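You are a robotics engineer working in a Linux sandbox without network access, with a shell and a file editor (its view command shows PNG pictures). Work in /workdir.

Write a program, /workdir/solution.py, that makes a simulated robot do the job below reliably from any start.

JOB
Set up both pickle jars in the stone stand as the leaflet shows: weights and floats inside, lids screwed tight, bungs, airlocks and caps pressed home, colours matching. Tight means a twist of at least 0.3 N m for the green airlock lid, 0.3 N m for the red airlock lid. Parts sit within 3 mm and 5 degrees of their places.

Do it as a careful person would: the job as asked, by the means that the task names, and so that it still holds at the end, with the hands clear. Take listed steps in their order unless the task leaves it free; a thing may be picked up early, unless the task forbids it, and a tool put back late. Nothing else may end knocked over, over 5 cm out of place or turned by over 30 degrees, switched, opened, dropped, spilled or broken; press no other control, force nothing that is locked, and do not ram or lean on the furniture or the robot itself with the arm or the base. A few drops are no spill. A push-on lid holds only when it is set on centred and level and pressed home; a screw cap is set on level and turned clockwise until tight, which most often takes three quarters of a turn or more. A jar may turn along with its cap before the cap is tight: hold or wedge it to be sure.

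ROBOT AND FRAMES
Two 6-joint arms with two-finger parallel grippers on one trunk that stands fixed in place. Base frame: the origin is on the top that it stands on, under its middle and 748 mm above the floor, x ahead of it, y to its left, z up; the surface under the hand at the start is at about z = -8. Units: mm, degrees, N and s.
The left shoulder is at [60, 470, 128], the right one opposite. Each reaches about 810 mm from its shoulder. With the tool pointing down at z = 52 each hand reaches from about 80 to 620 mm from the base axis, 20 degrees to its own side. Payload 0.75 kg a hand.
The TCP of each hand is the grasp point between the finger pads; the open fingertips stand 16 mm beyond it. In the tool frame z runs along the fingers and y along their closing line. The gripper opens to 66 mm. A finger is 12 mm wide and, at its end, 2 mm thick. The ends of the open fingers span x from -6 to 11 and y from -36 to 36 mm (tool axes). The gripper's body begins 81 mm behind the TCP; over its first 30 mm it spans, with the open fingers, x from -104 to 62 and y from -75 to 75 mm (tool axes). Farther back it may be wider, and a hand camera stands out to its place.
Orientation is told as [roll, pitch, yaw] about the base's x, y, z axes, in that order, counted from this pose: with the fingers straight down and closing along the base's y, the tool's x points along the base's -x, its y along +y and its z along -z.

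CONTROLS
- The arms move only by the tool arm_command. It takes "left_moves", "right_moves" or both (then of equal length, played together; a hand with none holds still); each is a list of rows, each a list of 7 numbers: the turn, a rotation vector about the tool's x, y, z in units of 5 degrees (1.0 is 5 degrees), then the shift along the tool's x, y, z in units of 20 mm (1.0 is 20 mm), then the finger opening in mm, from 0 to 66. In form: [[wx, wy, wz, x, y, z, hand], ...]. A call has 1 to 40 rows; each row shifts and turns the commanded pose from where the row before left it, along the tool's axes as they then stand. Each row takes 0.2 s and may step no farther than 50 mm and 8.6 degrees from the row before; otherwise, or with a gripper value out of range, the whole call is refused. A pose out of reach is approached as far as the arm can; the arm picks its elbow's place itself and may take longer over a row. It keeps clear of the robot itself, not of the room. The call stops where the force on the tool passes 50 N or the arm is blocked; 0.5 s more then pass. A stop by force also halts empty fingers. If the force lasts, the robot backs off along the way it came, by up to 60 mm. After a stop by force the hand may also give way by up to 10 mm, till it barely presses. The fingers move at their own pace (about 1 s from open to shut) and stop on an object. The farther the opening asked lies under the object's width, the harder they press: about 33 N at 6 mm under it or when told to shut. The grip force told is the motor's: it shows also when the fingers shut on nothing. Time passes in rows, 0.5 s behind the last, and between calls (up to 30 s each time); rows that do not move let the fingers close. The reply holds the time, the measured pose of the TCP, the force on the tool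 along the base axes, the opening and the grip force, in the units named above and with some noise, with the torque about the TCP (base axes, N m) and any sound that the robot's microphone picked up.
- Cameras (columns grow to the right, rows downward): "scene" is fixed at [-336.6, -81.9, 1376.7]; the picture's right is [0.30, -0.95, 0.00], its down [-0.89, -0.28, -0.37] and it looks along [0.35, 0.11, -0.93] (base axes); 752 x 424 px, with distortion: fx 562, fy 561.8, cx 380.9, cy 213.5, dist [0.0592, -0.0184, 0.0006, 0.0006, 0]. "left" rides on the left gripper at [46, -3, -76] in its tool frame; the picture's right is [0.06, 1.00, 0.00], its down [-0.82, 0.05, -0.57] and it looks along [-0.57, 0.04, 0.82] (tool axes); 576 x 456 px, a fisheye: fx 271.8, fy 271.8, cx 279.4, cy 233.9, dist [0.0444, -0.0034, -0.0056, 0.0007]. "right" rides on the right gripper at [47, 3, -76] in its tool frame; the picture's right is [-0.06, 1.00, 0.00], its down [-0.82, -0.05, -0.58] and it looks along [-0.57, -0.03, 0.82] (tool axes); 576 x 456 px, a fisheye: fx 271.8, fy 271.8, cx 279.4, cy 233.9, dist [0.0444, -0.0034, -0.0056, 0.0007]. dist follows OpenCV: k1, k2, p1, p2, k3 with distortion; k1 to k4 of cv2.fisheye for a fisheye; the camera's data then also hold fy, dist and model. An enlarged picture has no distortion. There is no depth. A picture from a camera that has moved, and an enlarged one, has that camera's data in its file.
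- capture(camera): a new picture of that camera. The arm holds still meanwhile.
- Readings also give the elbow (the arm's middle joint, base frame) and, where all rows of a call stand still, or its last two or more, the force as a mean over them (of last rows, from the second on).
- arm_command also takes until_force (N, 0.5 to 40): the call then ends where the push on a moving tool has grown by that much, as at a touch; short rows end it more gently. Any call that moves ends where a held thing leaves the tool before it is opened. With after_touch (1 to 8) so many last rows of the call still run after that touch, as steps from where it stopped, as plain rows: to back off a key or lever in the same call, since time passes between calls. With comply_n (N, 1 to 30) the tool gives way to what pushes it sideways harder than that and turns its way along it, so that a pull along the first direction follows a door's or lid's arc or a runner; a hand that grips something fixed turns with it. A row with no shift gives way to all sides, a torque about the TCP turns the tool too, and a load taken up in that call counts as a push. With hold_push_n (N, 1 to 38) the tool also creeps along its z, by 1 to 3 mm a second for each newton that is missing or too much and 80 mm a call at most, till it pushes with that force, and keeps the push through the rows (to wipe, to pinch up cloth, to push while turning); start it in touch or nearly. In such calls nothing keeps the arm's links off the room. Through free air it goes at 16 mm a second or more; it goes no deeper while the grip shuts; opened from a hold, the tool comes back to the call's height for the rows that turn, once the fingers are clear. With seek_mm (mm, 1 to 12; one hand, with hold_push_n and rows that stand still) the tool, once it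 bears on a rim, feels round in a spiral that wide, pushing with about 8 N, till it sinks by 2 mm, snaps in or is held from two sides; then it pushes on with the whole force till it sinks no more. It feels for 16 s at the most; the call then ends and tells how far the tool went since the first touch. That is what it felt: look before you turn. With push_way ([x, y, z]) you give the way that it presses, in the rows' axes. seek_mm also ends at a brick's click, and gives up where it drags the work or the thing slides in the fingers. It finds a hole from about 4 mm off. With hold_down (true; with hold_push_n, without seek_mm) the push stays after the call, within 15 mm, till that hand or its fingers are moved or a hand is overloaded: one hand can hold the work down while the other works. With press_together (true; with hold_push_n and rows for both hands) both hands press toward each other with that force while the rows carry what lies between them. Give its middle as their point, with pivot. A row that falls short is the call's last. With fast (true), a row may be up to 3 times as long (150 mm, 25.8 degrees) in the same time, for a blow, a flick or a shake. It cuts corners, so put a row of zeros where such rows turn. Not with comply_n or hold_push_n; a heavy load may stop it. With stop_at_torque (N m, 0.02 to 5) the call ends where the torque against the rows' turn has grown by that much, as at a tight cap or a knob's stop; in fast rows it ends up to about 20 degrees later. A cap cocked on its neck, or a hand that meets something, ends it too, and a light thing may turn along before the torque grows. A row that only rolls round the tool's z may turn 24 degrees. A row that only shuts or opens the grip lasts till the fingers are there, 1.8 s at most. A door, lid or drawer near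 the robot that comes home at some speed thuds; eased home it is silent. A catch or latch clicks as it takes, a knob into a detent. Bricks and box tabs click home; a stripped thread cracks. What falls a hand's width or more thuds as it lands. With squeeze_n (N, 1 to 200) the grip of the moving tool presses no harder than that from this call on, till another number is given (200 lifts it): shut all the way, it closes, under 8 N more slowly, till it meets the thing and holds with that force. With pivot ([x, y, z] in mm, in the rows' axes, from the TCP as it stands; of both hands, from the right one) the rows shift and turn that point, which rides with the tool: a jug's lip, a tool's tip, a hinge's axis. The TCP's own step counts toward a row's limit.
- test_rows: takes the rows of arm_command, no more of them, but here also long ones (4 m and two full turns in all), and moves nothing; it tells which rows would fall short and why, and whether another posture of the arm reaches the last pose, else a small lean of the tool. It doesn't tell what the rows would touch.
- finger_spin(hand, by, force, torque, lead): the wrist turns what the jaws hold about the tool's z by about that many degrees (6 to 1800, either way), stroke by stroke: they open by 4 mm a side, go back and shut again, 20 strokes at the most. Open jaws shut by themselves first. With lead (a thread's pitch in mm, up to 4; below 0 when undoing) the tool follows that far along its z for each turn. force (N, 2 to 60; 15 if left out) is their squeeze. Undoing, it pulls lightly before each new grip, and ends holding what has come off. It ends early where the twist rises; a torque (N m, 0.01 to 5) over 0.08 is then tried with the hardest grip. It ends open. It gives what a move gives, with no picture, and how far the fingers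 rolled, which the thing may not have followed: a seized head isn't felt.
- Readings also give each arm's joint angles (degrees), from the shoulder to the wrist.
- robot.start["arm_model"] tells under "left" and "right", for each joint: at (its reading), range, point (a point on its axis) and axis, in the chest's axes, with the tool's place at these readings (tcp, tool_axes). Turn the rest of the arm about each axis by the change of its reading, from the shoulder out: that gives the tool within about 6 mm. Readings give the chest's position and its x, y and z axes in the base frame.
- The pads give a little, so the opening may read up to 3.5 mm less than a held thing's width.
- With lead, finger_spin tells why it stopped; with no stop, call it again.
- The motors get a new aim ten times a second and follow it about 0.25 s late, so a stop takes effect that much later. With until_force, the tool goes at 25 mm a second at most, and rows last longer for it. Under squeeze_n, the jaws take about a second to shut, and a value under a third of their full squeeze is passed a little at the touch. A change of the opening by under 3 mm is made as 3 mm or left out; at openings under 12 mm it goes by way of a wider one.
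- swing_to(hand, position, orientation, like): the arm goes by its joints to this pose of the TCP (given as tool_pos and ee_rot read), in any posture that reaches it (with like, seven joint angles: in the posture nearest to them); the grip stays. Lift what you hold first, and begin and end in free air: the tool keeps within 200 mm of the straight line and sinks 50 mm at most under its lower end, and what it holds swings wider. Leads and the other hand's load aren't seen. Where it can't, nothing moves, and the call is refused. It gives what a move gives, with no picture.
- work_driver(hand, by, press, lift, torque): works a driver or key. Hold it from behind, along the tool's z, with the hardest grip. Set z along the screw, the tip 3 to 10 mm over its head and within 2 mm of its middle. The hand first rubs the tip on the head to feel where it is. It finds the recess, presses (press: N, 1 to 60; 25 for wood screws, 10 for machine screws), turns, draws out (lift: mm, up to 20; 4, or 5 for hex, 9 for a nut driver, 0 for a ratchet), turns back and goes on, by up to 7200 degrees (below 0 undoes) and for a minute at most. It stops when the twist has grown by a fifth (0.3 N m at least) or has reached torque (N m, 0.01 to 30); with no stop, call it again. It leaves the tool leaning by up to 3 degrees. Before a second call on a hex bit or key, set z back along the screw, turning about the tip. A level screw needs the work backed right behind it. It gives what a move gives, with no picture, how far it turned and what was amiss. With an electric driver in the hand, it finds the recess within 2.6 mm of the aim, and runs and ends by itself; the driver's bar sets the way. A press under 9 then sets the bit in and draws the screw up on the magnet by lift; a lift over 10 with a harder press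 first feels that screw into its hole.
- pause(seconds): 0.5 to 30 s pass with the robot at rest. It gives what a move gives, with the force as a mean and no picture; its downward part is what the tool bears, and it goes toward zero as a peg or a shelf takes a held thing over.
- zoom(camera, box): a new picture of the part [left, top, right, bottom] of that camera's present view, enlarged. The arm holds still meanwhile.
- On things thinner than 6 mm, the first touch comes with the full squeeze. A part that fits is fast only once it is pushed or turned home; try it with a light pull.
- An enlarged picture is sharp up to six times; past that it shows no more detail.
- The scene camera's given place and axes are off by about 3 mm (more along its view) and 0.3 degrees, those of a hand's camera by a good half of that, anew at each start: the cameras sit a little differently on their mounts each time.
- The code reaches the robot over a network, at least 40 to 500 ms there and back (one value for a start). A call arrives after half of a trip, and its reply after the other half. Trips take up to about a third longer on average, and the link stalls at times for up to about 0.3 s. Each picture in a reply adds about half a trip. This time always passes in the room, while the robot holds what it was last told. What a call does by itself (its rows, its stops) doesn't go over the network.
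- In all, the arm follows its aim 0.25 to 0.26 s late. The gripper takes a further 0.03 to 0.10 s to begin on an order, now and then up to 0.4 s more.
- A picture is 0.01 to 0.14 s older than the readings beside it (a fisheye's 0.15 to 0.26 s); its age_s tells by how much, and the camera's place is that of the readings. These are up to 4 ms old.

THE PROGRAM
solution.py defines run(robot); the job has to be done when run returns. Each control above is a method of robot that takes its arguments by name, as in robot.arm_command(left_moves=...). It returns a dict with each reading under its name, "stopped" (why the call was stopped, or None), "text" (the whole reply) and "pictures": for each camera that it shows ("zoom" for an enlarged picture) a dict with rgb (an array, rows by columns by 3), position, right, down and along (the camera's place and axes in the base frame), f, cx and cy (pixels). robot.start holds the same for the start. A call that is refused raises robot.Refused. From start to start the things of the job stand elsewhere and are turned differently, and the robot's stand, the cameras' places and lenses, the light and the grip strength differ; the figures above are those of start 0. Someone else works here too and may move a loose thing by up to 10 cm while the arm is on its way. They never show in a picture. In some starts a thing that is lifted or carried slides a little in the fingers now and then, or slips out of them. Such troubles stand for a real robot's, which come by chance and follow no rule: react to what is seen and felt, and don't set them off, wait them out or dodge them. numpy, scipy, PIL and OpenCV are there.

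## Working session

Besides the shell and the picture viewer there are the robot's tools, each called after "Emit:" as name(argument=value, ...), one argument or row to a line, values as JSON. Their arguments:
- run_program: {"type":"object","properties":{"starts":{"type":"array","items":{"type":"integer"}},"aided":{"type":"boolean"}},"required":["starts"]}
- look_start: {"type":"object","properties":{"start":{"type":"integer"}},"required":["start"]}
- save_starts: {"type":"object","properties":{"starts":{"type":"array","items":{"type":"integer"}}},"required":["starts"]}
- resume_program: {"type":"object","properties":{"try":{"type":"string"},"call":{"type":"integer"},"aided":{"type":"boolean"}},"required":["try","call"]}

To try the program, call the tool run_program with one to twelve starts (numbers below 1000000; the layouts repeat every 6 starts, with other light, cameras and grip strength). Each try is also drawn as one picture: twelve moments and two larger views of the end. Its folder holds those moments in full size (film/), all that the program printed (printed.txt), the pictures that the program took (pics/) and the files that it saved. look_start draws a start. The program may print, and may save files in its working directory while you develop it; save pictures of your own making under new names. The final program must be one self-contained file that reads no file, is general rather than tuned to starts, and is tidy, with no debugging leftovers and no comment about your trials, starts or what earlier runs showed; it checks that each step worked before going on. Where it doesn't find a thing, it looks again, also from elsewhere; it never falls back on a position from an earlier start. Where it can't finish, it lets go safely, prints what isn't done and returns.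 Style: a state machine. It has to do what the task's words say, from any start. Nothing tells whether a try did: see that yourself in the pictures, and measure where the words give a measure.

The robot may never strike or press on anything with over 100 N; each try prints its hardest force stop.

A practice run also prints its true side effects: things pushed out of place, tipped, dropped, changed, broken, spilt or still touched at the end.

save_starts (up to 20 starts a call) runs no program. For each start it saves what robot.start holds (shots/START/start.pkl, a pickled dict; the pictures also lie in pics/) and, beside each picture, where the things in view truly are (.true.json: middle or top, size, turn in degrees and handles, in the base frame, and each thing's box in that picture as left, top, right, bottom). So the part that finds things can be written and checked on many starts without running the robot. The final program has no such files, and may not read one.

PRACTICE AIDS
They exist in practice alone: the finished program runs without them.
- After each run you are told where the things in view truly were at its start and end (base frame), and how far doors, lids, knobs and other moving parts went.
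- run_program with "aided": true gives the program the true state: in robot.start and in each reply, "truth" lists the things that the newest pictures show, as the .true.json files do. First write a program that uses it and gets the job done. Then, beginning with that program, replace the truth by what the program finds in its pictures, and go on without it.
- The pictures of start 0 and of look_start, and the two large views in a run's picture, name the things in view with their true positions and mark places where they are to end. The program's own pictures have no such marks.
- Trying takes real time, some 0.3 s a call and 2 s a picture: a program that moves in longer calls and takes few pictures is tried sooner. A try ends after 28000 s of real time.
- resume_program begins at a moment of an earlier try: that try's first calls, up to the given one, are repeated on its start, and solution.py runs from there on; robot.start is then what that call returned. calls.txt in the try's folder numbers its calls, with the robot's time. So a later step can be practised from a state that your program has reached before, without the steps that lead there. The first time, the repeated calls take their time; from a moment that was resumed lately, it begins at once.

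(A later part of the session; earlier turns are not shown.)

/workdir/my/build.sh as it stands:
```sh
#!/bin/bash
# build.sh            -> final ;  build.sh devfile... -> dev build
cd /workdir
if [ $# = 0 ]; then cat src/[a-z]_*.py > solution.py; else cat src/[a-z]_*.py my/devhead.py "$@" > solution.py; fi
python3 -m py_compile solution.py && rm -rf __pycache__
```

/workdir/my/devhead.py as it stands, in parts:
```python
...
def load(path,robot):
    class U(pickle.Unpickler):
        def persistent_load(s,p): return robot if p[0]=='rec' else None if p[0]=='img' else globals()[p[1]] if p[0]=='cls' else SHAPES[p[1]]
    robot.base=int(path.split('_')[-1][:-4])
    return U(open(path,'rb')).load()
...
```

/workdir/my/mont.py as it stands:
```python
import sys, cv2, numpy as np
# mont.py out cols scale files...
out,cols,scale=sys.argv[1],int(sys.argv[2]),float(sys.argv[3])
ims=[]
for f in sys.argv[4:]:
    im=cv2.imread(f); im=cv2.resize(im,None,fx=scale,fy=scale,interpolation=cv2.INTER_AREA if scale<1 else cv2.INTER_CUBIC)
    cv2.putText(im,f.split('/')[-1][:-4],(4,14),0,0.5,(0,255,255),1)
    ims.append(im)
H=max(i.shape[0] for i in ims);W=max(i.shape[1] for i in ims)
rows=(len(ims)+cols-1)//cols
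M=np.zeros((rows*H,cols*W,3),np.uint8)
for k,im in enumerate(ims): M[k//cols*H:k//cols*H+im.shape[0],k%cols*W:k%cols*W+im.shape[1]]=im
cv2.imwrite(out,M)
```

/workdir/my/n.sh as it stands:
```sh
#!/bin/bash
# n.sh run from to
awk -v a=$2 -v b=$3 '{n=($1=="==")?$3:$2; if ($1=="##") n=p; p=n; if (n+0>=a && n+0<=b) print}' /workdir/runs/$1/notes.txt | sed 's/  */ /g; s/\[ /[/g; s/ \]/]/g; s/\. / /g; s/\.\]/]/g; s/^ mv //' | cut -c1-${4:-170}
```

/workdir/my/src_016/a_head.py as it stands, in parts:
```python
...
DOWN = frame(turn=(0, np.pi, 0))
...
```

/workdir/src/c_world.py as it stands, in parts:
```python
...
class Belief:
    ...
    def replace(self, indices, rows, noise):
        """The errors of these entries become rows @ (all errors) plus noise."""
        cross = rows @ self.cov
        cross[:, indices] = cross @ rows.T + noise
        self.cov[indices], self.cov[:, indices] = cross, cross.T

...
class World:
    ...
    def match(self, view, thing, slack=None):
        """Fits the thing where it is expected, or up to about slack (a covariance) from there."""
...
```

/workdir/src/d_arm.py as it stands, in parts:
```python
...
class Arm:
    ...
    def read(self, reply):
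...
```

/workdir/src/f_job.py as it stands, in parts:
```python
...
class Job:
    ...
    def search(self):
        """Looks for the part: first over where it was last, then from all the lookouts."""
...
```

```bash
cd /workdir && my/n.sh 017_start3 155 186 140; my/n.sh 017_start3 195 236 140
```

```text
 look 155 jar:T 0.83/0.37 s0.8 lid:T 0.74/0.97 s0.4
== call 155 insert green lid t 281.1
156 l 3 sock [-0.9 -1.9 136.3] tilt 0.7 yaw 91 F [-3 6 -0] T 0.02 op 56.3 [227 34 153 134 1] 
157 l 2 sock [-1.1 1.3 134.6] tilt 1.2 yaw 91 F [6 -13 2] T 0.04 op 56.3 [226 37 151 134 1] 
158 l 2 sock [0.2 -0.4 134.9] tilt 0.2 yaw 91 F [4 -12 3] T 0.01 op 56.3 [227 36 151 134 0] 
159 l 2 sock [0.1 0.6 136] tilt 0.2 yaw 91 F [5 -11 2] T -0.03 op 56.3 [227 36 152 134 0] 
160 l 2 sock [-1.6 0.3 135.7] tilt 0.1 yaw 91 F [5 -13 2] T -0.04 op 56.3 [226 36 152 134 0] 
161 l 1 sock [-1.4 -0.9 136.1] tilt 0.2 yaw 91 F [-5 11 -5] T -0.03 op 56.3 [226 35 153 134 0] 
162 l 1 sock [-0.7 2.2 132.1] tilt 0.4 yaw 91 F [2 -4 5] T 0.01 op 56.3 [227 38 149 134 0] 
163 l 3 sock [-0.3 -0.1 127.6] tilt 0.1 yaw 91 F [2 -4 4] T -0.02 op 56.3 [227 36 144 134 0] 
164 l 2 sock [-0.5 -0.2 124.9] tilt 0.3 yaw 91 F [0 -0 6] T -0.02 op 56.3 [227 36 142 134 0] 
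 look 165 jar:T 0.83/0.38 s1.1 lid:T 0.68/0.97 s0.4
== call 165 fasten green lid t 294.7
== call 165 screw green lid t 294.7
167 l 41 sock [-0.6 0.6 122.4] tilt 0.1 yaw -130 F [-0 -0 -0] T 0.08 op 56.3 [226 36 139 -85 0] 
168 l 0 sock [0.1 -0.4 122.2] tilt 0.3 yaw -130 F [3 -7 3] T 0.03 op 65.9 [226 36 139 -85 0] 
169 l 39 sock [-0.1 0.4 122.9] tilt 0.3 yaw 90 F [5 -12 1] T -0.04 op 65.9 [226 36 139 -85 0] 
170 l 0 sock [-0.6 0.1 123] tilt 0.3 yaw 90 F [2 -7 1] T 0.01 op 56.6 [226 36 139 -85 0] 
172 l 41 sock [-0.1 -0.2 120.6] tilt 0.1 yaw -129 F [4 -9 7] T 0.06 op 56.6 [227 35 137 56 0] 
173 l 0 sock [0.1 -0.3 120.6] tilt 0.1 yaw -130 F [4 -7 2] T 0.03 op 65.9 [226 36 137 57 0] 
174 l 39 sock [-0.2 1 120.7] tilt 0.3 yaw 90 F [4 -11 -0] T -0.01 op 65.9 [226 36 137 57 0] 
175 l 0 sock [-0.6 0.2 121.4] tilt 0.2 yaw 90 F [2 -4 0] T 0.01 op 56.6 [227 36 137 57 0] 
176 l 41 sock [-1.2 -0.1 120.5] tilt 0.3 yaw -2 F [-2 4 0] T -0.03 op 56.6 [226 35 136 -35 0] stopped in row 19 (left hand): the torque grew
== call 176 tighten green lid t 351.2
177 l 2 sock [-0.9 -0.1 120.4] tilt 0.2 yaw -5 F [2 -7 9] T 0.27 op 56.6 [226 35 136 -38 0] 
178 l 2 sock [-1 0.1 120.4] tilt 0.1 yaw -9 F [4 -8 10] T 0.34 op 56.6 [226 35 136 -42 0] 
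179 l 2 sock [-1 0.4 120.3] tilt 0.2 yaw -11 F [-0 1 5] T 0.38 op 56.6 [226 35 136 -44 0] 
180 l 2 sock [-0.8 0.3 120.3] tilt 0.2 yaw -13 F [0 -1 3] T 0.34 op 56.6 [226 35 136 -46 0] 
181 l 2 sock [-0.9 0.3 120.2] tilt 0.1 yaw -15 F [-4 9 -0] T 0.36 op 56.6 [226 35 136 -48 0] 
182 l 2 sock [0.1 -0.2 120] tilt 0.1 yaw -16 F [1 -4 4] T 0.62 op 56.6 [227 35 136 -49 0] 
183 l 1 sock [0.2 -0.1 120] tilt 0.1 yaw -16 F [2 -0 -0] T 0.02 op 56.6 [227 35 136 -49 0] 
== call 183 release green lid t 362.1
184 l 0 [230 36 145.4] yaw -16 F [-0 -1 0] T -0.01 op 65.9 [227 36 136 -49 0] 
185 l 5 [228.6 36.3 195.1] yaw -16 F [0 0 -5] T 0.00 op 65.9 [227 36 136 -49 0] 
== call 185 check green lid t 365.3
 look 186 lid:T 0.79/1.00 s0.6
== call 186 next_part green lid t 365.3
## placed green lid [0.2 0 119.1] tilt 0.0 setbacks 0
195 r 4 [121.9 -190.9 58.7] yaw 130 F [1 -0 -6] T -0.02 op 57.0 [121 -192 50 -88 0] 
== call 195 bring red lid t 384.4
196 r 12 [203.2 -43.8 187.9] yaw 130 F [-5 -9 -4] T -0.02 op 56.6 [204 -47 178 -93 0] 
 look 197 jar:T 0.83/0.58 s1.4 lid:T 0.76/0.96 s0.9
198 r 4 sock [-0.8 0 143.5] tilt 0.5 yaw 130 F [3 10 2] T -0.02 op 56.6 [220 -68 160 -93 1] 
 look 199 jar:T 0.94/0.25 s2.7 lid:T 0.76/0.97 s0.4
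== call 199 insert red lid t 390.7
200 r 3 sock [-0.3 1.5 131.6] tilt 1.7 yaw 130 F [-2 -3 0] T 0.00 op 56.6 [221 -66 148 -93 2] 
201 r 3 sock [0.6 1.6 133.8] tilt 0.1 yaw 130 F [4 10 2] T 0.04 op 56.6 [222 -66 150 -93 0] 
202 r 2 sock [-1 0 136.7] tilt 0.4 yaw 130 F [5 10 1] T 0.01 op 56.6 [220 -68 153 -93 1] 
203 r 2 sock [-1 0.7 130.7] tilt 0.0 yaw 130 F [1 2 3] T 0.02 op 56.6 [220 -67 147 -93 0] 
204 r 2 sock [-1.6 0.6 125.5] tilt 0.1 yaw 130 F [1 1 6] T -0.05 op 56.6 [220 -67 142 -93 0] 
 look 205 jar:T 0.93/0.26 s2.6 lid:T 0.75/0.97 s0.6
== call 205 fasten red lid t 399.0
== call 205 screw red lid t 399.0
206 r 41 sock [-0.3 -2 125.3] tilt 0.4 yaw 24 F [-1 0 5] T -0.02 op 56.6 [222 -70 141 162 2] stopped in row 22 (right hand): the torque grew
== call 206 tighten red lid t 407.0
207 r 2 sock [-0.3 -2 125.4] tilt 0.4 yaw 21 F [2 2 13] T 0.08 op 56.6 [222 -70 141 159 2] 
208 r 2 sock [-0.4 -2.1 125.2] tilt 0.5 yaw 17 F [2 3 14] T 0.05 op 56.6 [222 -70 141 155 2] 
209 r 2 sock [-0.5 -2.5 125.2] tilt 0.4 yaw 14 F [2 3 16] T 0.13 op 56.6 [222 -71 141 152 2] 
210 r 2 sock [-0.6 -2.5 125.1] tilt 0.5 yaw 10 F [1 -2 9] T 0.08 op 56.6 [221 -71 141 148 2] 
211 r 2 sock [-0.7 -2.5 125.1] tilt 0.5 yaw 7 F [1 -2 11] T 0.07 op 56.6 [221 -71 141 145 2] 
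212 r 2 sock [-0.9 -2.6 125] tilt 0.6 yaw 3 F [-0 -3 7] T 0.11 op 56.6 [221 -71 141 141 2] 
213 r 2 sock [-1.4 -2.8 124.9] tilt 0.4 yaw 0 F [-2 -2 10] T 0.11 op 56.6 [221 -71 141 138 2] 
214 r 1 sock [-1.7 -3 124.9] tilt 0.2 yaw -0 F [4 6 11] T -0.06 op 56.6 [220 -72 141 138 2] 
== call 214 screw red lid t 419.4
215 r 17 sock [-5.5 0.6 124.3] tilt 0.6 yaw -89 F [2 7 -1] T 0.01 op 56.6 [216 -69 140 50 2] 
216 r 0 sock [-4.6 -0.7 123.4] tilt 0.2 yaw -89 F [4 9 2] T -0.02 op 65.9 [219 -68 139 50 0] 
217 r 39 sock [-1.7 0.6 129.3] tilt 0.8 yaw 130 F [4 9 2] T -0.02 op 65.9 [219 -68 139 50 0] 
218 r 3 sock [0.3 0.3 126.2] tilt 0.5 yaw 131 F [-1 0 3] T -0.02 op 65.9 [219 -68 139 50 0] 
219 r 2 sock [-1.4 -1 123.6] tilt 0.1 yaw 131 F [1 3 3] T 0.01 op 65.9 [219 -68 139 50 0] 
220 r 2 sock [-1.3 -0.2 124.3] tilt 0.0 yaw 131 F [-4 -8 -2] T 0.03 op 65.9 [219 -68 139 50 0] 
221 r 0 sock [-1.6 0.1 124.5] tilt 0.1 yaw 131 F [-1 -5 2] T 0.04 op 56.3 [219 -68 139 50 0] 
223 r 41 sock [-2.5 1.5 122] tilt 0.2 yaw -90 F [5 9 5] T 0.05 op 56.3 [218 -68 137 -167 1] 
224 r 0 sock [-3.2 1.1 121.8] tilt 0.1 yaw -90 F [3 6 2] T -0.04 op 65.9 [220 -68 137 -167 0] 
225 r 39 sock [-1.2 0 122.8] tilt 0.4 yaw 130 F [3 7 -0] T 0.00 op 65.9 [220 -68 137 -167 0] 
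226 r 0 sock [-1.2 0.1 122.8] tilt 0.4 yaw 130 F [5 10 1] T -0.05 op 56.6 [220 -68 137 -166 0] 
227 r 41 sock [-1.1 0.8 121.5] tilt 0.2 yaw 15 F [0 2 0] T -0.34 op 56.6 [221 -67 136 81 1] stopped in row 24 (right hand): the torque grew 
== call 227 tighten red lid t 469.6
228 r 2 sock [-0.7 0.4 121.4] tilt 0.1 yaw 13 F [3 9 12] T 0.08 op 56.6 [221 -68 136 78 0] 
229 r 2 sock [-0.7 0.8 121.5] tilt 0.0 yaw 11 F [2 9 12] T 0.28 op 56.6 [221 -67 136 77 1] 
230 r 2 sock [-1 0.9 121.5] tilt 0.0 yaw 11 F [4 7 10] T 0.55 op 56.6 [221 -67 136 76 1] 
231 r 1 sock [-1.2 1 121.5] tilt 0.1 yaw 11 F [1 3 4] T -0.07 op 56.6 [221 -67 136 76 1] 
== call 231 release red lid t 475.6
232 r 0 [223.4 -66.3 147.8] yaw 11 F [0 -2 0] T -0.04 op 65.9 [220 -64 136 77 1] 
233 r 5 [224.1 -67.7 190.3] yaw 12 F [1 0 -4] T 0.01 op 65.9 [365 -107 24 77 109] 
== call 233 check red lid t 478.8
 look 234 lid:F 0.10/1.00 s3.2 c0.2
235 r 3 [247 -62.3 204.9] yaw 13 F [-4 -8 -4] T -0.03 op 65.9 [385 -113 24 78 106] 
 look 236 lid:F 0.16/1.00 s0.8 c0.1
## SETBACK 236
== call 236 recover red lid t 481.3
```

```bash
cd /workdir && cat > my/tr.py <<'EOF'
import pickle,sys
L=pickle.load(open(f'/workdir/runs/{sys.argv[1]}/log.pkl','rb')); base=int(sys.argv[5]) if len(sys.argv)>5 else 0
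for i in range(int(sys.argv[2]),int(sys.argv[3])+1):
    r=L[i-base][2]; print(i,r.get('clock'),r.get('heard') or '',' | '.join(f"{t['name'][:9]} {' '.join(str(int(c)) for c in t['centre'])} y{t.get('yaw'):.0f} t{t.get('tilt')}" for t in r.get('truth',[]) if any(k in t['name'] for k in sys.argv[4].split(','))))
EOF
python3 my/tr.py 017_start3 204 234 "stand,pepper jar,red airlock lid" | awk 'NR<4||NR>19'; python3 - <<'EOF'
import pickle
L=pickle.load(open(f'/workdir/runs/017_start3/log.pkl','rb'))
for i in (227,231,232,233): print(i,[l for l in L[i][2]['text'].split('\n') if not l.startswith(('left','chest'))])
EOF
ls runs/017_start3/film
```

```text
204 399.0  jar stand 223 -16 11 y-94 t0 | red peppe 220 -67 72 y-94 t0 | red airlo 220 -67 142 y-93 t0
205 None  jar stand 223 -16 11 y-94 t0 | red peppe 220 -67 72 y-94 t0 | red airlo 220 -67 142 y-93 t0
206 407.0  jar stand 223 -16 11 y-94 t0 | red peppe 221 -69 73 y-95 t1 | red airlo 222 -70 141 y162 t2
223 452.0  jar stand 224 -16 11 y-94 t0 | red peppe 219 -68 72 y-96 t1 | red airlo 218 -68 137 y-167 t1
224 453.2  jar stand 224 -16 11 y-94 t0 | red peppe 220 -68 72 y-96 t0 | red airlo 220 -68 137 y-167 t0
225 462.0  jar stand 224 -16 11 y-94 t0 | red peppe 220 -68 72 y-96 t0 | red airlo 220 -68 137 y-167 t0
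226 463.7  jar stand 224 -16 11 y-94 t0 | red peppe 220 -68 72 y-96 t0 | red airlo 220 -68 137 y-166 t0
227 469.6  jar stand 233 -16 11 y-103 t0 | red peppe 221 -67 72 y-101 t1 | red airlo 221 -67 136 y81 t1
228 471.2  jar stand 233 -16 11 y-103 t0 | red peppe 221 -67 72 y-103 t0 | red airlo 221 -68 136 y78 t0
229 472.8  jar stand 233 -16 11 y-103 t0 | red peppe 221 -67 72 y-105 t1 | red airlo 221 -67 136 y77 t1
230 474.4  jar stand 233 -16 11 y-103 t0 | red peppe 221 -67 72 y-105 t1 | red airlo 221 -67 136 y76 t1
231 475.6  jar stand 233 -16 11 y-103 t0 | red peppe 221 -67 72 y-105 t0 | red airlo 221 -67 136 y76 t1
232 476.8  jar stand 233 -16 11 y-103 t0 | red peppe 220 -65 73 y-105 t1 | red airlo 220 -64 136 y77 t1
233 478.8  jar stand 233 -16 11 y-103 t0 | red peppe 306 -93 44 y-103 t109 | red airlo 365 -107 24 y77 t109
234 None  jar stand 233 -16 11 y-103 t0 | red peppe 326 -100 41 y-102 t106 | red airlo 385 -113 24 y78 t106
227 ['clock: 469.6', 'right_tool_pos: [223.3, -74.3, 146.5]', 'right_ee_rot: [0.6, 2.9, 14.5]', 'right_contact_force: [0.4, 1.5, 0.4]', 'right_ft_torque: [0.11, -0.2, -0.34]', 'right_opening: 56.6', 'right_grasp_force: 32.2', 'right_joint angles: [66.3, 15.6, 0.0, 85.0, 2.7, 80.8, 51.3]', 'right_elbow: [115.0, -344.1, 401.1]', "right joints allow a turn about the tool's z of: [120.0, -220.0]", 'stopped in row 24 (right hand): the torque grew by the amount asked; the commanded pose is now the measured one']
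231 ['clock: 475.6', 'right_tool_pos: [223.2, -74.3, 146.5]', 'right_ee_rot: [0.5, 2.9, 10.2]', 'right_contact_force: [1.4, 2.6, 4.5]', 'right_ft_torque: [-0.08, 0.06, -0.07]', 'right_opening: 56.6', 'right_grasp_force: 32.6', 'right_joint angles: [66.3, 15.5, 0.0, 85.1, 2.8, 80.7, 55.6]', 'right_elbow: [114.9, -343.9, 401.0]', "right joints allow a turn about the tool's z of: [120.0, -230.0]"]
232 ['clock: 476.8', 'right_tool_pos: [223.7, -74.8, 146.5]', 'right_ee_rot: [0.2, 2.9, 10.5]', 'right_contact_force: [0.5, -2.3, 0.4]', 'right_mean force: [0.98, -0.71, 1.84]', 'right_ft_torque: [0.21, -0.03, -0.04]', 'right_opening: 65.9', 'right_grasp_force: 0.1', 'right_joint angles: [66.3, 15.6, 0.0, 85.1, 2.6, 80.8, 55.3]', 'right_elbow: [114.9, -343.9, 401.0]', "right joints allow a turn about the tool's z of: [120.0, -230.0]"]
233 ['clock: 478.8', 'right_tool_pos: [224.4, -76.0, 188.8]', 'right_ee_rot: [0.2, 3.2, 11.2]', 'right_contact_force: [0.6, 0.1, -4.5]', 'right_ft_torque: [0.15, -0.16, 0.01]', 'right_opening: 65.9', 'right_grasp_force: 0.0', 'right_joint angles: [66.1, 14.6, 0.0, 78.3, 2.8, 88.8, 54.7]', 'right_elbow: [114.0, -347.9, 403.0]', "right joints allow a turn about the tool's z of: [120.0, -230.0]"]
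00_0s.png
01_39s.png
02_66s.png
03_103s.png
04_131s.png
05_184s.png
06_230s.png
07_333s.png
08_412s.png
09_573s.png
10_675s.png
11_789s.png
```

View /workdir/runs/017_start3/film.png

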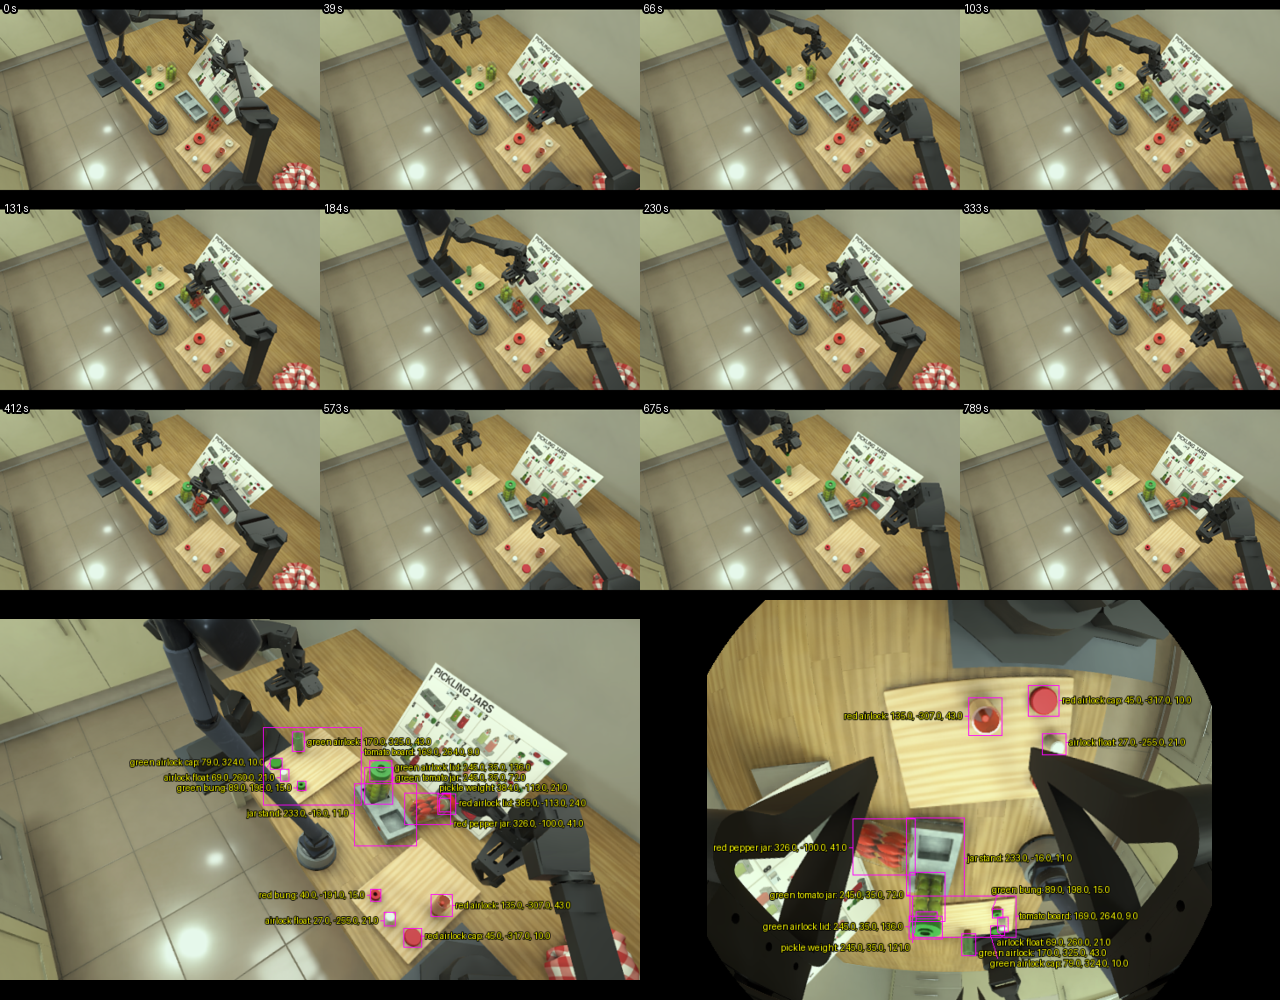

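```bash
cd /workdir && cat > my/e10.py <<'EOF'
def show(r,tag=''):
    print(tag,r.get('clock'),r.get('heard') or '',r.get('right_contact_force'),r.get('right_ft_torque'),r.get('right_opening'),' | '.join(f"{t['name'][:9]} {' '.join(str(int(c)) for c in t['centre'])} y{t.get('yaw'):.0f} t{t.get('tilt')}" for t in r.get('truth',[]) if any(k in t['name'] for k in ('stand','pepper jar','red airlock lid','weight')) and t['centre'][1]<0))
def main(robot):
    show(robot.start)
    robot.capture(camera='right')
    for k in range(5): show(robot.pause(seconds=0.5))
    robot.capture(camera='right')
    for k in range(6):
        show(robot.arm_command(right_moves=[[0,0,0,0,0,-0.35,66]]),'up')
    robot.capture(camera='right')
EOF
my/build.sh my/e10.py
```

```text
(no output)
```

Emit:
resume_program(
  try="017_start3",
  call=232,
  aided=true,
)

```text
start 3: the program ran to its end; ended at 491 s after 14 calls; force stops 0; side effects: none; picture: runs/018_start3/film.png
truly, at the start (base frame, mm): jar stand middle [223.0, -15.0, 11.0], turned -93.0 degrees; green tomato jar middle [262.0, 217.0, 70.0], turned -86.0 degrees; pickle weight middle [259.0, 327.0, 17.0], turned -86.0 degrees; airlock float middle [69.0, 261.0, 21.0], turned -86.0 degrees; red pepper jar middle [215.0, -189.0, 70.0], turned -88.0 degrees; pickle weight middle [224.0, -299.0, 17.0], turned -88.0 degrees; airlock float middle [27.0, -255.0, 21.0], turned -88.0 degrees; green airlock lid middle [168.0, 210.0, 15.0], turned -86.0 degrees; green bung middle [88.0, 199.0, 15.0], turned -86.0 degrees; green airlock middle [169.0, 325.0, 43.0], turned -86.0 degrees; green airlock cap middle [79.0, 325.0, 10.0], turned -86.0 degrees; red airlock lid middle [120.0, -193.0, 15.0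], turned -88.0 degrees; red bung middle [40.0, -191.0, 15.0], turned -88.0 degrees; red airlock middle [135.0, -307.0, 43.0], turned -88.0 degrees; red airlock cap middle [45.0, -317.0, 10.0], turned -88.0 degrees; pickling leaflet middle [438.0, -36.0, 127.0], turned -101.0 degrees
truly, at the end (base frame, mm): jar stand middle [233.0, -16.0, 11.0], turned -103.0 degrees; green tomato jar middle [245.0, 35.0, 72.0], turned -104.0 degrees; pickle weight middle [245.0, 35.0, 121.0], turned -139.0 degrees; airlock float middle [69.0, 261.0, 21.0], turned -86.0 degrees; red pepper jar middle [221.0, -67.0, 72.0], turned -103.0 degrees; pickle weight middle [220.0, -67.0, 121.0], turned -54.0 degrees; airlock float middle [27.0, -255.0, 21.0], turned -88.0 degrees; green airlock lid middle [245.0, 35.0, 136.0], turned -57.0 degrees; green bung middle [88.0, 199.0, 15.0], turned -86.0 degrees; green airlock middle [169.0, 325.0, 43.0], turned -86.0 degrees; green airlock cap middle [79.0, 325.0, 10.0], turned -86.0 degrees; red airlock lid middle [221.0, -67.0, 136.0], turned 78.0 degrees; red bung middle [40.0, -191.0, 15.0], turned -88.0 degrees; red airlock middle [135.0, -307.0, 43.0], turned -88.0 degrees; red airlock cap middle [45.0, -317.0, 10.0], turned -88.0 degrees; tomato board middle [169.0, 265.0, 9.0], turned -86.0 degrees
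 476.8  [-0.4, -2.5, 2.6] [0.2, 0.03, -0.03] 65.9 jar stand 233 -16 11 y-103 t0 | red peppe 220 -65 73 y-105 t1 | pickle we 220 -64 122 y-56 t1 | red airlo 220 -64 136 y77 t1
 478.6  [0.0, -2.4, 1.4] [0.14, -0.02, 0.02] 65.9 jar stand 233 -16 11 y-103 t0 | red peppe 220 -65 73 y-105 t1 | pickle we 220 -64 122 y-56 t1 | red airlo 220 -64 136 y77 t1
 479.9  [0.5, -2.3, 1.5] [0.13, -0.04, -0.02] 65.9 jar stand 233 -16 11 y-103 t0 | red peppe 220 -65 73 y-105 t1 | pickle we 220 -64 122 y-56 t1 | red airlo 220 -64 136 y77 t1
 481.2  [0.3, -1.4, -0.1] [0.15, -0.04, 0.01] 65.9 jar stand 233 -16 11 y-103 t0 | red peppe 220 -65 73 y-105 t1 | pickle we 220 -64 122 y-56 t1 | red airlo 220 -64 136 y77 t1
 482.5  [1.3, -2.8, 0.7] [0.12, -0.02, 0.03] 65.9 jar stand 233 -16 11 y-103 t0 | red peppe 220 -65 73 y-105 t1 | pickle we 220 -64 122 y-56 t1 | red airlo 220 -64 136 y77 t1
 483.7  [0.9, -1.7, -0.2] [0.14, -0.03, -0.03] 65.9 jar stand 233 -16 11 y-103 t0 | red peppe 221 -65 73 y-105 t1 | pickle we 220 -64 122 y-56 t1 | red airlo 220 -64 136 y77 t1
up 485.2  [-1.4, -7.5, -6.7] [0.15, -0.15, -0.03] 65.9 jar stand 233 -16 11 y-103 t0 | red peppe 220 -67 72 y-104 t0 | pickle we 220 -67 121 y-55 t0 | red airlo 220 -67 136 y77 t0
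up 486.2  [-2.5, -5.3, -3.1] [0.19, -0.13, -0.01] 65.9 jar stand 233 -16 11 y-103 t0 | red peppe 221 -67 72 y-103 t0 | pickle we 220 -67 121 y-54 t0 | red airlo 221 -67 136 y78 t0
up 487.2  [-2.9, -6.0, -4.2] [0.11, -0.11, -0.01] 65.9 jar stand 233 -16 11 y-103 t0 | red peppe 221 -67 72 y-103 t0 | pickle we 220 -67 121 y-54 t0 | red airlo 221 -67 136 y78 t0
up 488.2  [-2.6, -6.5, -4.2] [0.12, -0.11, 0.01] 65.9 jar stand 233 -16 11 y-103 t0 | red peppe 221 -67 72 y-103 t0 | pickle we 220 -67 121 y-54 t0 | red airlo 221 -67 136 y78 t0
up 489.1  [-1.9, -5.3, -3.9] [0.14, -0.1, -0.03] 65.9 jar stand 233 -16 11 y-103 t0 | red peppe 221 -67 72 y-103 t0 | pickle we 220 -67 121 y-54 t0 | red airlo 221 -67 136 y78 t0
up 490.1  [-1.8, -5.0, -3.8] [0.18, -0.09, -0.02] 65.9 jar stand 233 -16 11 y-103 t0 | red peppe 221 -67 72 y-103 t0 | pickle we 220 -67 121 y-54 t0 | red airlo 221 -67 136 y78 t0
```

```bash
cd /workdir && ls runs/018_start3/pics | tail -5; python3 my/mont.py my/m.png 2 1.3 $(ls runs/018_start3/pics/*right.png | tail -3 | sed -n '1p;3p')
```

```text
276_right.png
282_right.json
282_right.png
290_right.json
290_right.png
```

View /workdir/my/m.png

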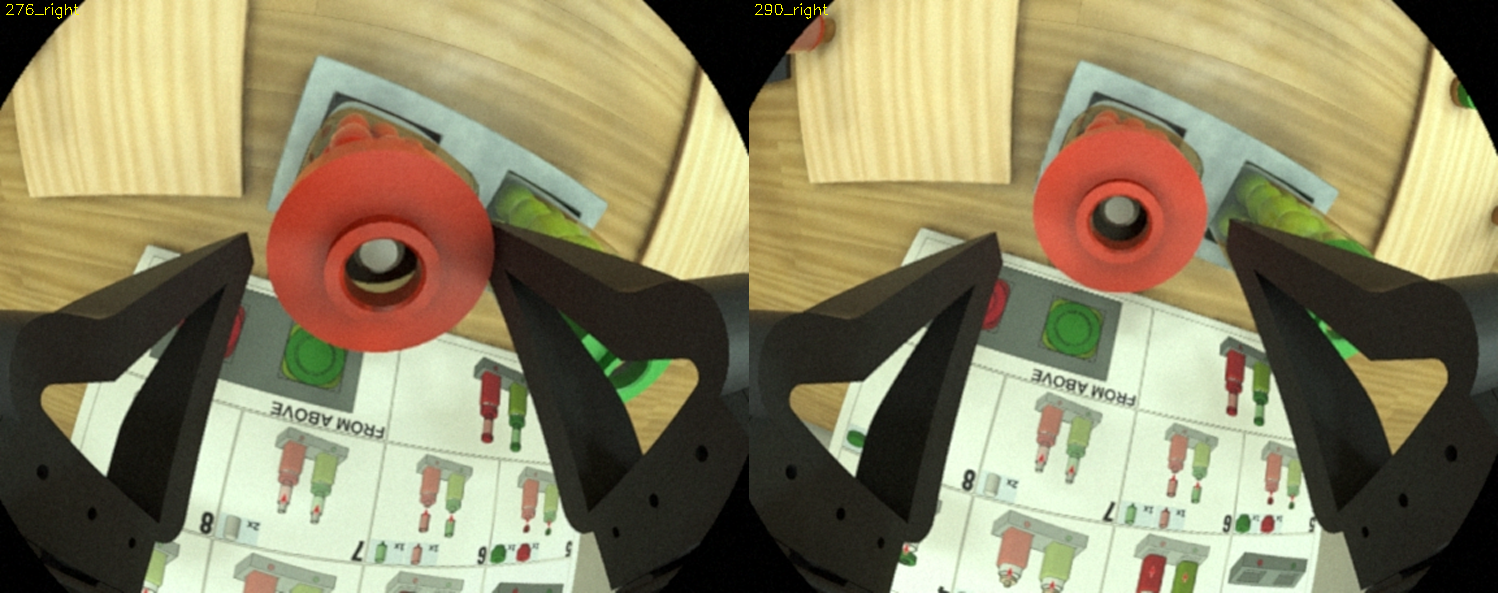

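```bash
cd /workdir
python3 - <<'EOF'
import re
for s in range(6):
    T=open(f'/workdir/runs/017_start{s}/notes.txt').read().split('\n'); on=False
    for l in T:
        m=re.match(r'== call (\d+) (\w+) (\w+) lid',l)
        if m and m[2]=='fasten': on=True; last=None; tot=0; out=[]; name=m[3]
        if m and m[2] in('release','recover') and on: on=False; print(s,name,' '.join(out))
        if on and ' mv ' in l:
            y=float(re.findall(r'\[([^\]]*)\]',l)[-1].split()[3]); t=float(re.search(r'T (\S+)',l)[1]); op=float(re.search(r'op (\S+)',l)[1])
            if last is None: last=prev
            tot+=(last-y+20)%360-20; last=y
            if op<60: out.append(f"{tot:.0f}:{'S' if 'stopped' in l else ''}{t:.2f}".replace('0.','.'))
        if ' mv ' in l and 'op' in l and len(re.findall(r'\[([^\]]*)\]',l))>2: prev=float(re.findall(r'\[([^\]]*)\]',l)[-1].split()[3])
EOF
grep -n SETBACK runs/017_start[012]/notes.txt | tr '\n' ' '
```

```text
0 green 179:.04 179:.01 359:.07 359:-.04 538:.30 537:.04 540:.27 542:.88 542:.17
0 red 208:.03 208:.00 418:.08 418:.02 539:S-.02 542:.37 542:.32 542:.70 542:.02
1 green 194:.03 193:-.01 388:.05 387:.00 526:S-.02 529:.21 533:.32 536:.29 540:.38 542:.38 544:.42 545:.52 545:.05
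1 red 215:.02 215:-.03 428:.03 428:-.02 530:S-.08 533:.24 535:.31 537:.36 537:.36 537:.34 537:.34 538:.34 538:-.03
1 red 0:S-.05 3:.34 4:.33 5:.33 5:.40 5:.51 5:.06
2 green 209:.07 209:.02 222:S.00 226:.05 230:.06 234:.12 238:.07 243:.09 247:.04 251:.11 251:.11 419:.11 419:-.01 530:S-.28 532:.19 534:.44 536:.47 537:.50 537:-.03
2 red 213:.03 214:.06 221:S-.03 225:.09 227:.12 230:.06 233:.06 236:.08 239:.09 238:-.08 427:.07 427:.02 522:S-.04 524:.27 526:.32 527:.35 527:.29 529:.39 529:.28 531:.39 531:.26 532:.45 532:.24 533:.44 533:.32 535:.48 534:-.05
3 green 219:.08 219:.01 438:.06 437:.01 529:S-.03 532:.27 536:.34 538:.38 540:.34 542:.36 543:.62 543:.02
3 red 105:S-.02 108:.08 112:.05 115:.13 119:.08 122:.07 126:.11 129:.11 129:-.06 217:.01 217:.04 434:.05 433:-.05 546:S-.34 549:.08 550:.28 551:.55 551:-.07
4 green 210:.03 210:.01 420:.09 419:-.03 539:S-.03 541:.35 542:.54 542:.10
4 red 211:.07 211:.04 426:.04 426:.04 441:S-.06 445:.05 448:.07 451:.04 455:.06 458:.10 461:.10 465:.05 468:.05 472:.08 472:.01 525:S-.03 528:.22 530:.33 531:.34 531:.35 531:.39 531:.30 533:.39 533:.38 533:.28 533:.02
5 green 190:.05 189:.02 204:S-.05 208:.09 212:.08 216:.04 221:.08 225:.05 225:-.03 379:.04 376:-.04 520:S-.05 522:.27 527:.32 531:.38 533:.44 536:.49 536:.03
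5 red 179:.05 178:.02 357:.10 357:-.01 381:S-.01 384:.03 388:.05 391:.08 394:.10 398:.08 401:.07 404:.09 407:.10 407:-.02 521:S-.01 521:.00 525:.24 527:.36 528:.34 528:.33 529:.38 530:.32 532:.41 533:.36 533:.41 533:.43 533:.32 536:.45 536:.51 535:.08
runs/017_start0/notes.txt:565:## SETBACK 447 runs/017_start0/notes.txt:576:## SETBACK 456 runs/017_start0/notes.txt:587:## SETBACK 465 runs/017_start0/notes.txt:598:## SETBACK 474 runs/017_start0/notes.txt:609:## SETBACK 483 runs/017_start0/notes.txt:620:## SETBACK 492 runs/017_start1/notes.txt:248:## SETBACK 204 runs/017_start1/notes.txt:267:## SETBACK 219 runs/017_start1/notes.txt:305:## SETBACK 252 runs/017_start2/notes.txt:612:## SETBACK 494 runs/017_start2/notes.txt:632:## SETBACK 511 runs/017_start2/notes.txt:652:## SETBACK 528 runs/017_start2/notes.txt:672:## SETBACK 545 runs/017_start2/notes.txt:692:## SETBACK 562 runs/017_start2/notes.txt:696:## SETBACK 563 runs/017_start2/notes.txt:700:## SETBACK 564 runs/017_start2/notes.txt:724:## SETBACK 581 runs/017_start2/notes.txt:734:## SETBACK 587 
```

```bash
cd /workdir && my/n.sh 017_start1 186 252 135 | grep -v "^=="; my/n.sh 017_start4 228 246 135
```

```text
186 r 4 [193.3 -197.9 61.8] yaw 10 F [-0 -0 -7] T 0.00 op 56.4 [187 -198 54 -87 0] 
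187 r 31 [162.2 -36.1 186.8] yaw 130 F [-2 -9 -1] T -0.02 op 56.4 [158 -38 179 33 1] 
 look 188 jar:T 0.36/0.55 s3.4 lid:T 0.77/0.96 s1.0
189 r 3 sock [-5.6 2 143.8] tilt 0.1 yaw 126 F [2 12 2] T 0.00 op 56.4 [168 -58 159 29 2] 
 look 190 jar:T 0.65/0.35 s3.5 lid:T 0.75/0.97 s0.4
191 r 3 sock [-3.5 0.5 133.7] tilt 1.9 yaw 126 F [-2 -6 0] T -0.04 op 56.4 [169 -58 149 29 3] 
192 r 3 sock [-3.1 2.3 135.3] tilt 0.3 yaw 127 F [2 13 1] T 0.00 op 56.4 [169 -56 151 29 1] 
193 r 2 sock [-3.1 0 136] tilt 0.3 yaw 126 F [2 12 2] T -0.04 op 56.4 [169 -59 151 29 1] 
194 r 2 sock [-3.1 1.6 135.4] tilt 0.1 yaw 127 F [-2 -10 -2] T 0.00 op 56.4 [169 -57 151 29 1] 
195 r 2 sock [-4.3 1.4 135.4] tilt 0.1 yaw 127 F [3 12 1] T 0.00 op 56.4 [168 -57 151 29 1] 
196 r 2 sock [-4.5 0.7 135.6] tilt 0.1 yaw 127 F [3 12 2] T -0.02 op 56.4 [168 -58 151 29 1] 
197 r 2 sock [-3.5 2.2 137.4] tilt 0.3 yaw 127 F [1 2 -4] T -0.02 op 56.4 [169 -57 153 29 2] 
198 r 2 sock [-2 1.3 133.4] tilt 0.3 yaw 126 F [1 3 12] T -0.02 op 56.4 [170 -57 149 29 2] 
199 r 2 sock [-2 1.4 128.6] tilt 0.3 yaw 126 F [-0 3 10] T 0.02 op 56.4 [170 -57 144 28 4] 
200 r 2 sock [-3.3 2.2 128] tilt 0.5 yaw 126 F [3 7 19] T -0.03 op 56.4 [169 -57 144 29 1] 
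201 r 2 sock [-3.3 2.1 128] tilt 0.5 yaw 126 F [1 2 19] T -0.09 op 56.4 [169 -57 144 29 1] 
202 r 2 sock [-3 1.8 127.9] tilt 0.6 yaw 126 F [1 2 18] T -0.05 op 56.4 [169 -57 144 29 1] 
203 r 2 sock [-3.1 1.7 127.9] tilt 0.5 yaw 126 F [2 1 20] T -0.07 op 56.4 [169 -57 144 29 1] 
 look 204 jar:T 0.77/0.36 s3.3 lid:T 0.68/0.97 s2.4
## SETBACK 204
205 r 3 sock [-2.8 1 147.7] tilt 0.4 yaw 127 F [1 -1 -5] T -0.05 op 56.4 [169 -57 163 29 1] 
206 r 3 [154.3 -39.9 180] yaw 130 F [-1 -5 -1] T 0.04 op 56.4 [151 -41 171 33 1] 
 look 207 jar:T 0.59/0.59 s3.7 lid:T 0.74/0.96 s1.5
208 r 3 sock [1.4 6.4 146.4] tilt 0.5 yaw 131 F [2 8 0] T 0.00 op 56.4 [172 -56 162 33 1] 
 look 209 jar:T 0.49/0.36 s3.1 lid:T 0.72/0.97 s1.8
210 r 4 sock [1.8 4.1 134.8] tilt 1.3 yaw 131 F [0 -0 3] T -0.04 op 56.4 [173 -56 151 33 3] 
211 r 2 sock [1.8 5.6 137] tilt 0.0 yaw 130 F [3 12 3] T 0.00 op 56.4 [173 -55 153 33 2] 
212 r 1 sock [1.5 4.2 137.4] tilt 0.0 yaw 130 F [3 11 2] T 0.01 op 56.4 [173 -57 153 33 2] 
213 r 2 sock [1.2 3.3 132.2] tilt 0.2 yaw 130 F [1 5 16] T 0.00 op 56.4 [172 -57 148 33 2] 
214 r 2 sock [0.9 3.6 132] tilt 0.1 yaw 130 F [1 4 21] T 0.06 op 56.4 [172 -57 148 33 2] 
215 r 2 sock [1.1 3.6 127.2] tilt 0.3 yaw 130 F [1 4 14] T 0.01 op 56.4 [172 -57 144 33 1] 
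216 r 2 sock [1.3 4 127] tilt 0.5 yaw 130 F [1 4 19] T 0.01 op 56.4 [172 -57 144 33 1] 
217 r 2 sock [1.2 3.9 127.1] tilt 0.4 yaw 131 F [-0 -1 16] T -0.04 op 56.4 [172 -57 143 33 1] 
218 r 2 sock [1.3 3.8 127.1] tilt 0.4 yaw 131 F [2 4 22] T -0.08 op 56.4 [172 -57 143 33 1] 
 look 219 jar:T 0.72/0.37 s6.5 lid:T 0.76/0.97 s2.3
## SETBACK 219
220 r 2 sock [1.1 0.2 148.1] tilt 0.7 yaw 131 F [1 2 -4] T 0.01 op 56.4 [173 -58 158 33 1] 
221 r 3 [161.4 -36.8 180.3] yaw 130 F [-3 -10 -3] T 0.02 op 56.4 [158 -37 171 32 1] 
 look 222 jar:T 0.42/0.56 s4.2 lid:T 0.76/0.96 s2.0
223 r 3 sock [-1.8 0.2 144.7] tilt 0.1 yaw 131 F [3 12 2] T -0.01 op 56.4 [170 -60 161 34 0] 
 look 224 jar:T 0.80/0.36 s2.4 lid:T 0.76/0.97 s1.8
225 r 4 sock [-0.1 0.5 135.8] tilt 1.4 yaw 131 F [-3 -10 -2] T -0.01 op 56.4 [171 -59 153 34 1] 
226 r 2 sock [-1.1 0.5 135.8] tilt 0.1 yaw 131 F [3 12 2] T 0.02 op 56.4 [170 -59 153 34 1] 
227 r 2 sock [-0.9 0.3 127.8] tilt 0.4 yaw 131 F [-1 -2 1] T 0.01 op 56.4 [170 -59 145 34 1] 
228 r 2 sock [-1.4 0.4 126.1] tilt 0.1 yaw 131 F [2 7 16] T -0.03 op 56.4 [170 -59 143 34 0] 
229 r 2 sock [-1.4 0.4 126.1] tilt 0.1 yaw 131 F [1 5 16] T -0.02 op 56.4 [170 -59 143 33 0] 
230 r 2 sock [-1.5 0.3 126.1] tilt 0.1 yaw 131 F [2 6 21] T 0.02 op 56.4 [170 -59 143 33 0] 
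231 r 2 sock [-1.6 0.4 126.1] tilt 0.2 yaw 131 F [1 4 20] T 0.01 op 56.4 [170 -59 143 33 0] 
232 r 2 sock [-1.7 0.3 126.2] tilt 0.2 yaw 131 F [2 7 22] T -0.01 op 56.4 [169 -59 143 33 0] 
 look 233 jar:T 0.73/0.37 s3.2 lid:T 0.73/0.97 s0.9
235 r 40 sock [-1 0 124.1] tilt 0.3 yaw -85 F [1 4 3] T 0.02 op 56.4 [170 -60 141 178 0] 
236 r 0 sock [-0.9 -0.1 124.1] tilt 0.2 yaw -85 F [-0 -2 0] T -0.01 op 65.9 [170 -59 141 178 0] 
237 r 38 sock [-1.1 0.1 124] tilt 0.1 yaw 130 F [2 12 3] T -0.04 op 65.9 [170 -59 141 178 0] 
238 r 0 sock [-1.5 0.3 124] tilt 0.1 yaw 130 F [4 11 2] T -0.03 op 56.6 [170 -59 141 178 0] 
240 r 40 sock [-1.1 -0.8 121.6] tilt 0.1 yaw -85 F [4 7 6] T 0.03 op 56.6 [170 -59 139 -35 0] 
241 r 0 sock [-0.8 -0.9 121.6] tilt 0.1 yaw -85 F [-0 -1 -2] T 0.03 op 65.9 [170 -59 138 -35 0] 
242 r 38 sock [-0.8 0.6 122.7] tilt 0.2 yaw 130 F [4 12 2] T -0.04 op 65.9 [170 -59 138 -35 0] 
243 r 0 sock [-1 0.6 122.7] tilt 0.2 yaw 130 F [5 10 2] T -0.02 op 56.8 [171 -59 138 -35 0] 
244 r 40 sock [-0.2 0 121.3] tilt 0.2 yaw 28 F [-0 -2 2] T -0.08 op 56.8 [171 -59 137 -137 0] stopped in row 20 (right hand): the torqu
245 r 2 sock [-0.6 -0.2 121.3] tilt 0.1 yaw 25 F [1 3 2] T 0.24 op 56.8 [170 -59 137 -140 0] 
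246 r 2 sock [-0.5 -0.3 121.2] tilt 0.1 yaw 23 F [0 3 5] T 0.31 op 56.8 [170 -59 137 -142 0] 
247 r 2 sock [-0.9 -0.1 121.4] tilt 0.1 yaw 21 F [4 11 15] T 0.36 op 56.8 [170 -59 137 -144 0] 
248 r 1 sock [-1 -0.1 121.4] tilt 0.1 yaw 21 F [4 7 11] T 0.36 op 56.8 [170 -59 137 -144 0] 
249 r 1 sock [-0.9 -0.1 121.4] tilt 0.1 yaw 21 F [2 6 11] T 0.34 op 56.8 [170 -59 137 -144 0] 
250 r 1 sock [-0.9 -0.2 121.4] tilt 0.2 yaw 20 F [4 12 16] T 0.34 op 56.8 [170 -60 137 -144 0] 
251 r 1 sock [-0.9 -0.2 121.4] tilt 0.2 yaw 20 F [2 5 10] T 0.34 op 56.8 [170 -60 137 -145 0] 
252 r 1 sock [-0.8 -0.3 121.3] tilt 0.3 yaw 20 F [0 4 7] T -0.03 op 56.8 [170 -60 137 -145 0] 
## SETBACK 252
228 l 2 [17.6 156 32.7] yaw -90 F [-1 -7 -2] T -0.03 op 45.0 [20 158 16 -85 0] 
229 l 2 [18.2 156.1 32.7] yaw -90 F [-1 -6 -2] T -0.02 op 45.0 [20 158 16 -85 0] 
230 l 0 [18.6 156.1 32.7] yaw -90 F [-2 -8 -0] T -0.04 op 22.6 [20 158 16 -86 0] 
231 l 4 [19.2 156.4 65.7] yaw -90 F [-1 -1 -6] T 0.04 op 22.6 [21 159 49 -86 0] 
== call 231 bring green bung t 496.5
232 l 14 [158.2 2.5 202.8] yaw -90 F [-3 13 -6] T 0.05 op 22.6 [159 5 186 -86 0] 
 look 233 lid:T 0.95/0.96 s1.5 bung:T 0.60/0.66 s1.2
234 l 3 sock [0.6 -1.3 32.7] tilt 0.3 yaw -90 F [3 -12 4] T 0.01 op 23.4 [162 29 168 -86 1] 
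 look 235 lid:T 0.87/0.61 s0.7 bung:T 0.82/0.68 s1.0
== call 235 insert green bung t 503.1
236 l 3 sock [0.1 0.2 25.2] tilt 1.7 yaw -90 F [-0 3 1] T 0.01 op 23.7 [161 30 160 -86 2] 
237 l 3 sock [-0 -0.2 25.8] tilt 0.4 yaw -90 F [3 -12 3] T -0.02 op 23.7 [161 30 161 -86 1] 
238 l 2 sock [-0.6 -0.2 19] tilt 0.3 yaw -90 F [3 -13 3] T 0.00 op 23.7 [161 30 154 -86 1] 
239 l 2 sock [-0.3 -0.5 17] tilt 0.1 yaw -90 F [3 -12 4] T 0.01 op 23.7 [161 29 152 -86 1] 
240 l 1 sock [-0.2 -0.6 17] tilt 0.1 yaw -90 F [3 -12 4] T -0.02 op 23.7 [161 29 152 -86 1] 
241 l 1 sock [-0.2 -0.7 16.9] tilt 0.2 yaw -90 F [1 -5 5] T -0.02 op 23.7 [161 29 152 -86 0] 
242 l 1 sock [-0.2 -0.7 16.8] tilt 0.2 yaw -90 F [-0 1 10] T 0.02 op 23.7 [161 29 152 -86 0] 
 look 243 lid:T 0.79/0.52 s1.2 bung:T 0.81/0.67 s0.5
== call 243 fasten green bung t 514.5
== call 243 press green bung t 514.5
244 l 0 sock [-0.2 -0.3 16.8] tilt 0.2 yaw -90 F [0 1 8] T 0.00 op 23.1 [161 29 152 -86 0] 
245 l 1 sock [-0.2 -0.4 16.7] tilt 0.1 yaw -90 F [2 -6 19] T -0.04 op 23.1 [161 29 152 -86 0] 
246 l 1 sock [-0.1 -0.4 16.6] tilt 0.0 yaw -90 F [2 -8 23] T 0.01 op 23.1 [161 29 152 -86 0] 
```

```bash
cd /workdir && python3 my/mont.py my/m.png 3 0.9 runs/017_start1/v188_lid.jpg runs/017_start1/v190_lid.jpg runs/017_start1/v222_lid.jpg; grep "look" runs/017_start1/notes.txt | grep "jar:" | head -30 | sed 's/  look //' | tr '\n' ';'
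```

```text
26 jar:T 0.72/1.00 s0.7;28 jar:T 0.61/1.00 s0.8;35 stand:T 1.00/0.31 s0.8 jar:T 0.55/1.00 s0.5;37 stand:N jar:T 0.53/1.00 s1.8;53 stand:T 0.92/0.37 s1.5 jar:T 0.49/0.90 s1.9;56 jar:T 0.66/0.90 s1.1;59 jar:T 0.83/1.00 s1.7;61 jar:T 0.81/1.00 s1.7;69 stand:T 1.00/0.29 s1.2 jar:T 0.54/1.00 s1.1;71 stand:T 1.00/0.20 s1.4 jar:T 0.55/1.00 s0.4;84 stand:T 0.89/0.23 s0.5 jar:T 0.53/0.90 s1.7;87 jar:T 0.77/0.90 s1.2;99 jar:T 0.78/0.74 s1.3 weight:T 0.83/0.62 s0.7;101 jar:T 0.82/0.64 s0.7 weight:T 0.85/0.64 s0.3;109 jar:T 0.69/0.60 s1.3 weight:T 0.81/0.62 s0.2;123 jar:T 0.80/0.74 s0.6 weight:T 0.86/0.63 s0.4;125 jar:T 0.73/0.63 s1.3 weight:T 0.87/0.64 s0.3;134 jar:T 0.70/0.60 s0.6 weight:T 0.78/0.64 s0.4;148 jar:T 0.54/0.61 s1.6 lid:T 0.75/0.97 s0.6;150 jar:T 0.65/0.37 s3.6 lid:T 0.74/0.98 s0.5;154 jar:T 0.69/0.37 s3.9 lid:T 0.75/0.98 s2.1;188 jar:T 0.36/0.55 s3.4 lid:T 0.77/0.96 s1.0;190 jar:T 0.65/0.35 s3.5 lid:T 0.75/0.97 s0.4;204 jar:T 0.77/0.36 s3.3 lid:T 0.68/0.97 s2.4;207 jar:T 0.59/0.59 s3.7 lid:T 0.74/0.96 s1.5;209 jar:T 0.49/0.36 s3.1 lid:T 0.72/0.97 s1.8;219 jar:T 0.72/0.37 s6.5 lid:T 0.76/0.97 s2.3;222 jar:T 0.42/0.56 s4.2 lid:T 0.76/0.96 s2.0;224 jar:T 0.80/0.36 s2.4 lid:T 0.76/0.97 s1.8;233 jar:T 0.73/0.37 s3.2 lid:T 0.73/0.97 s0.9;
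```

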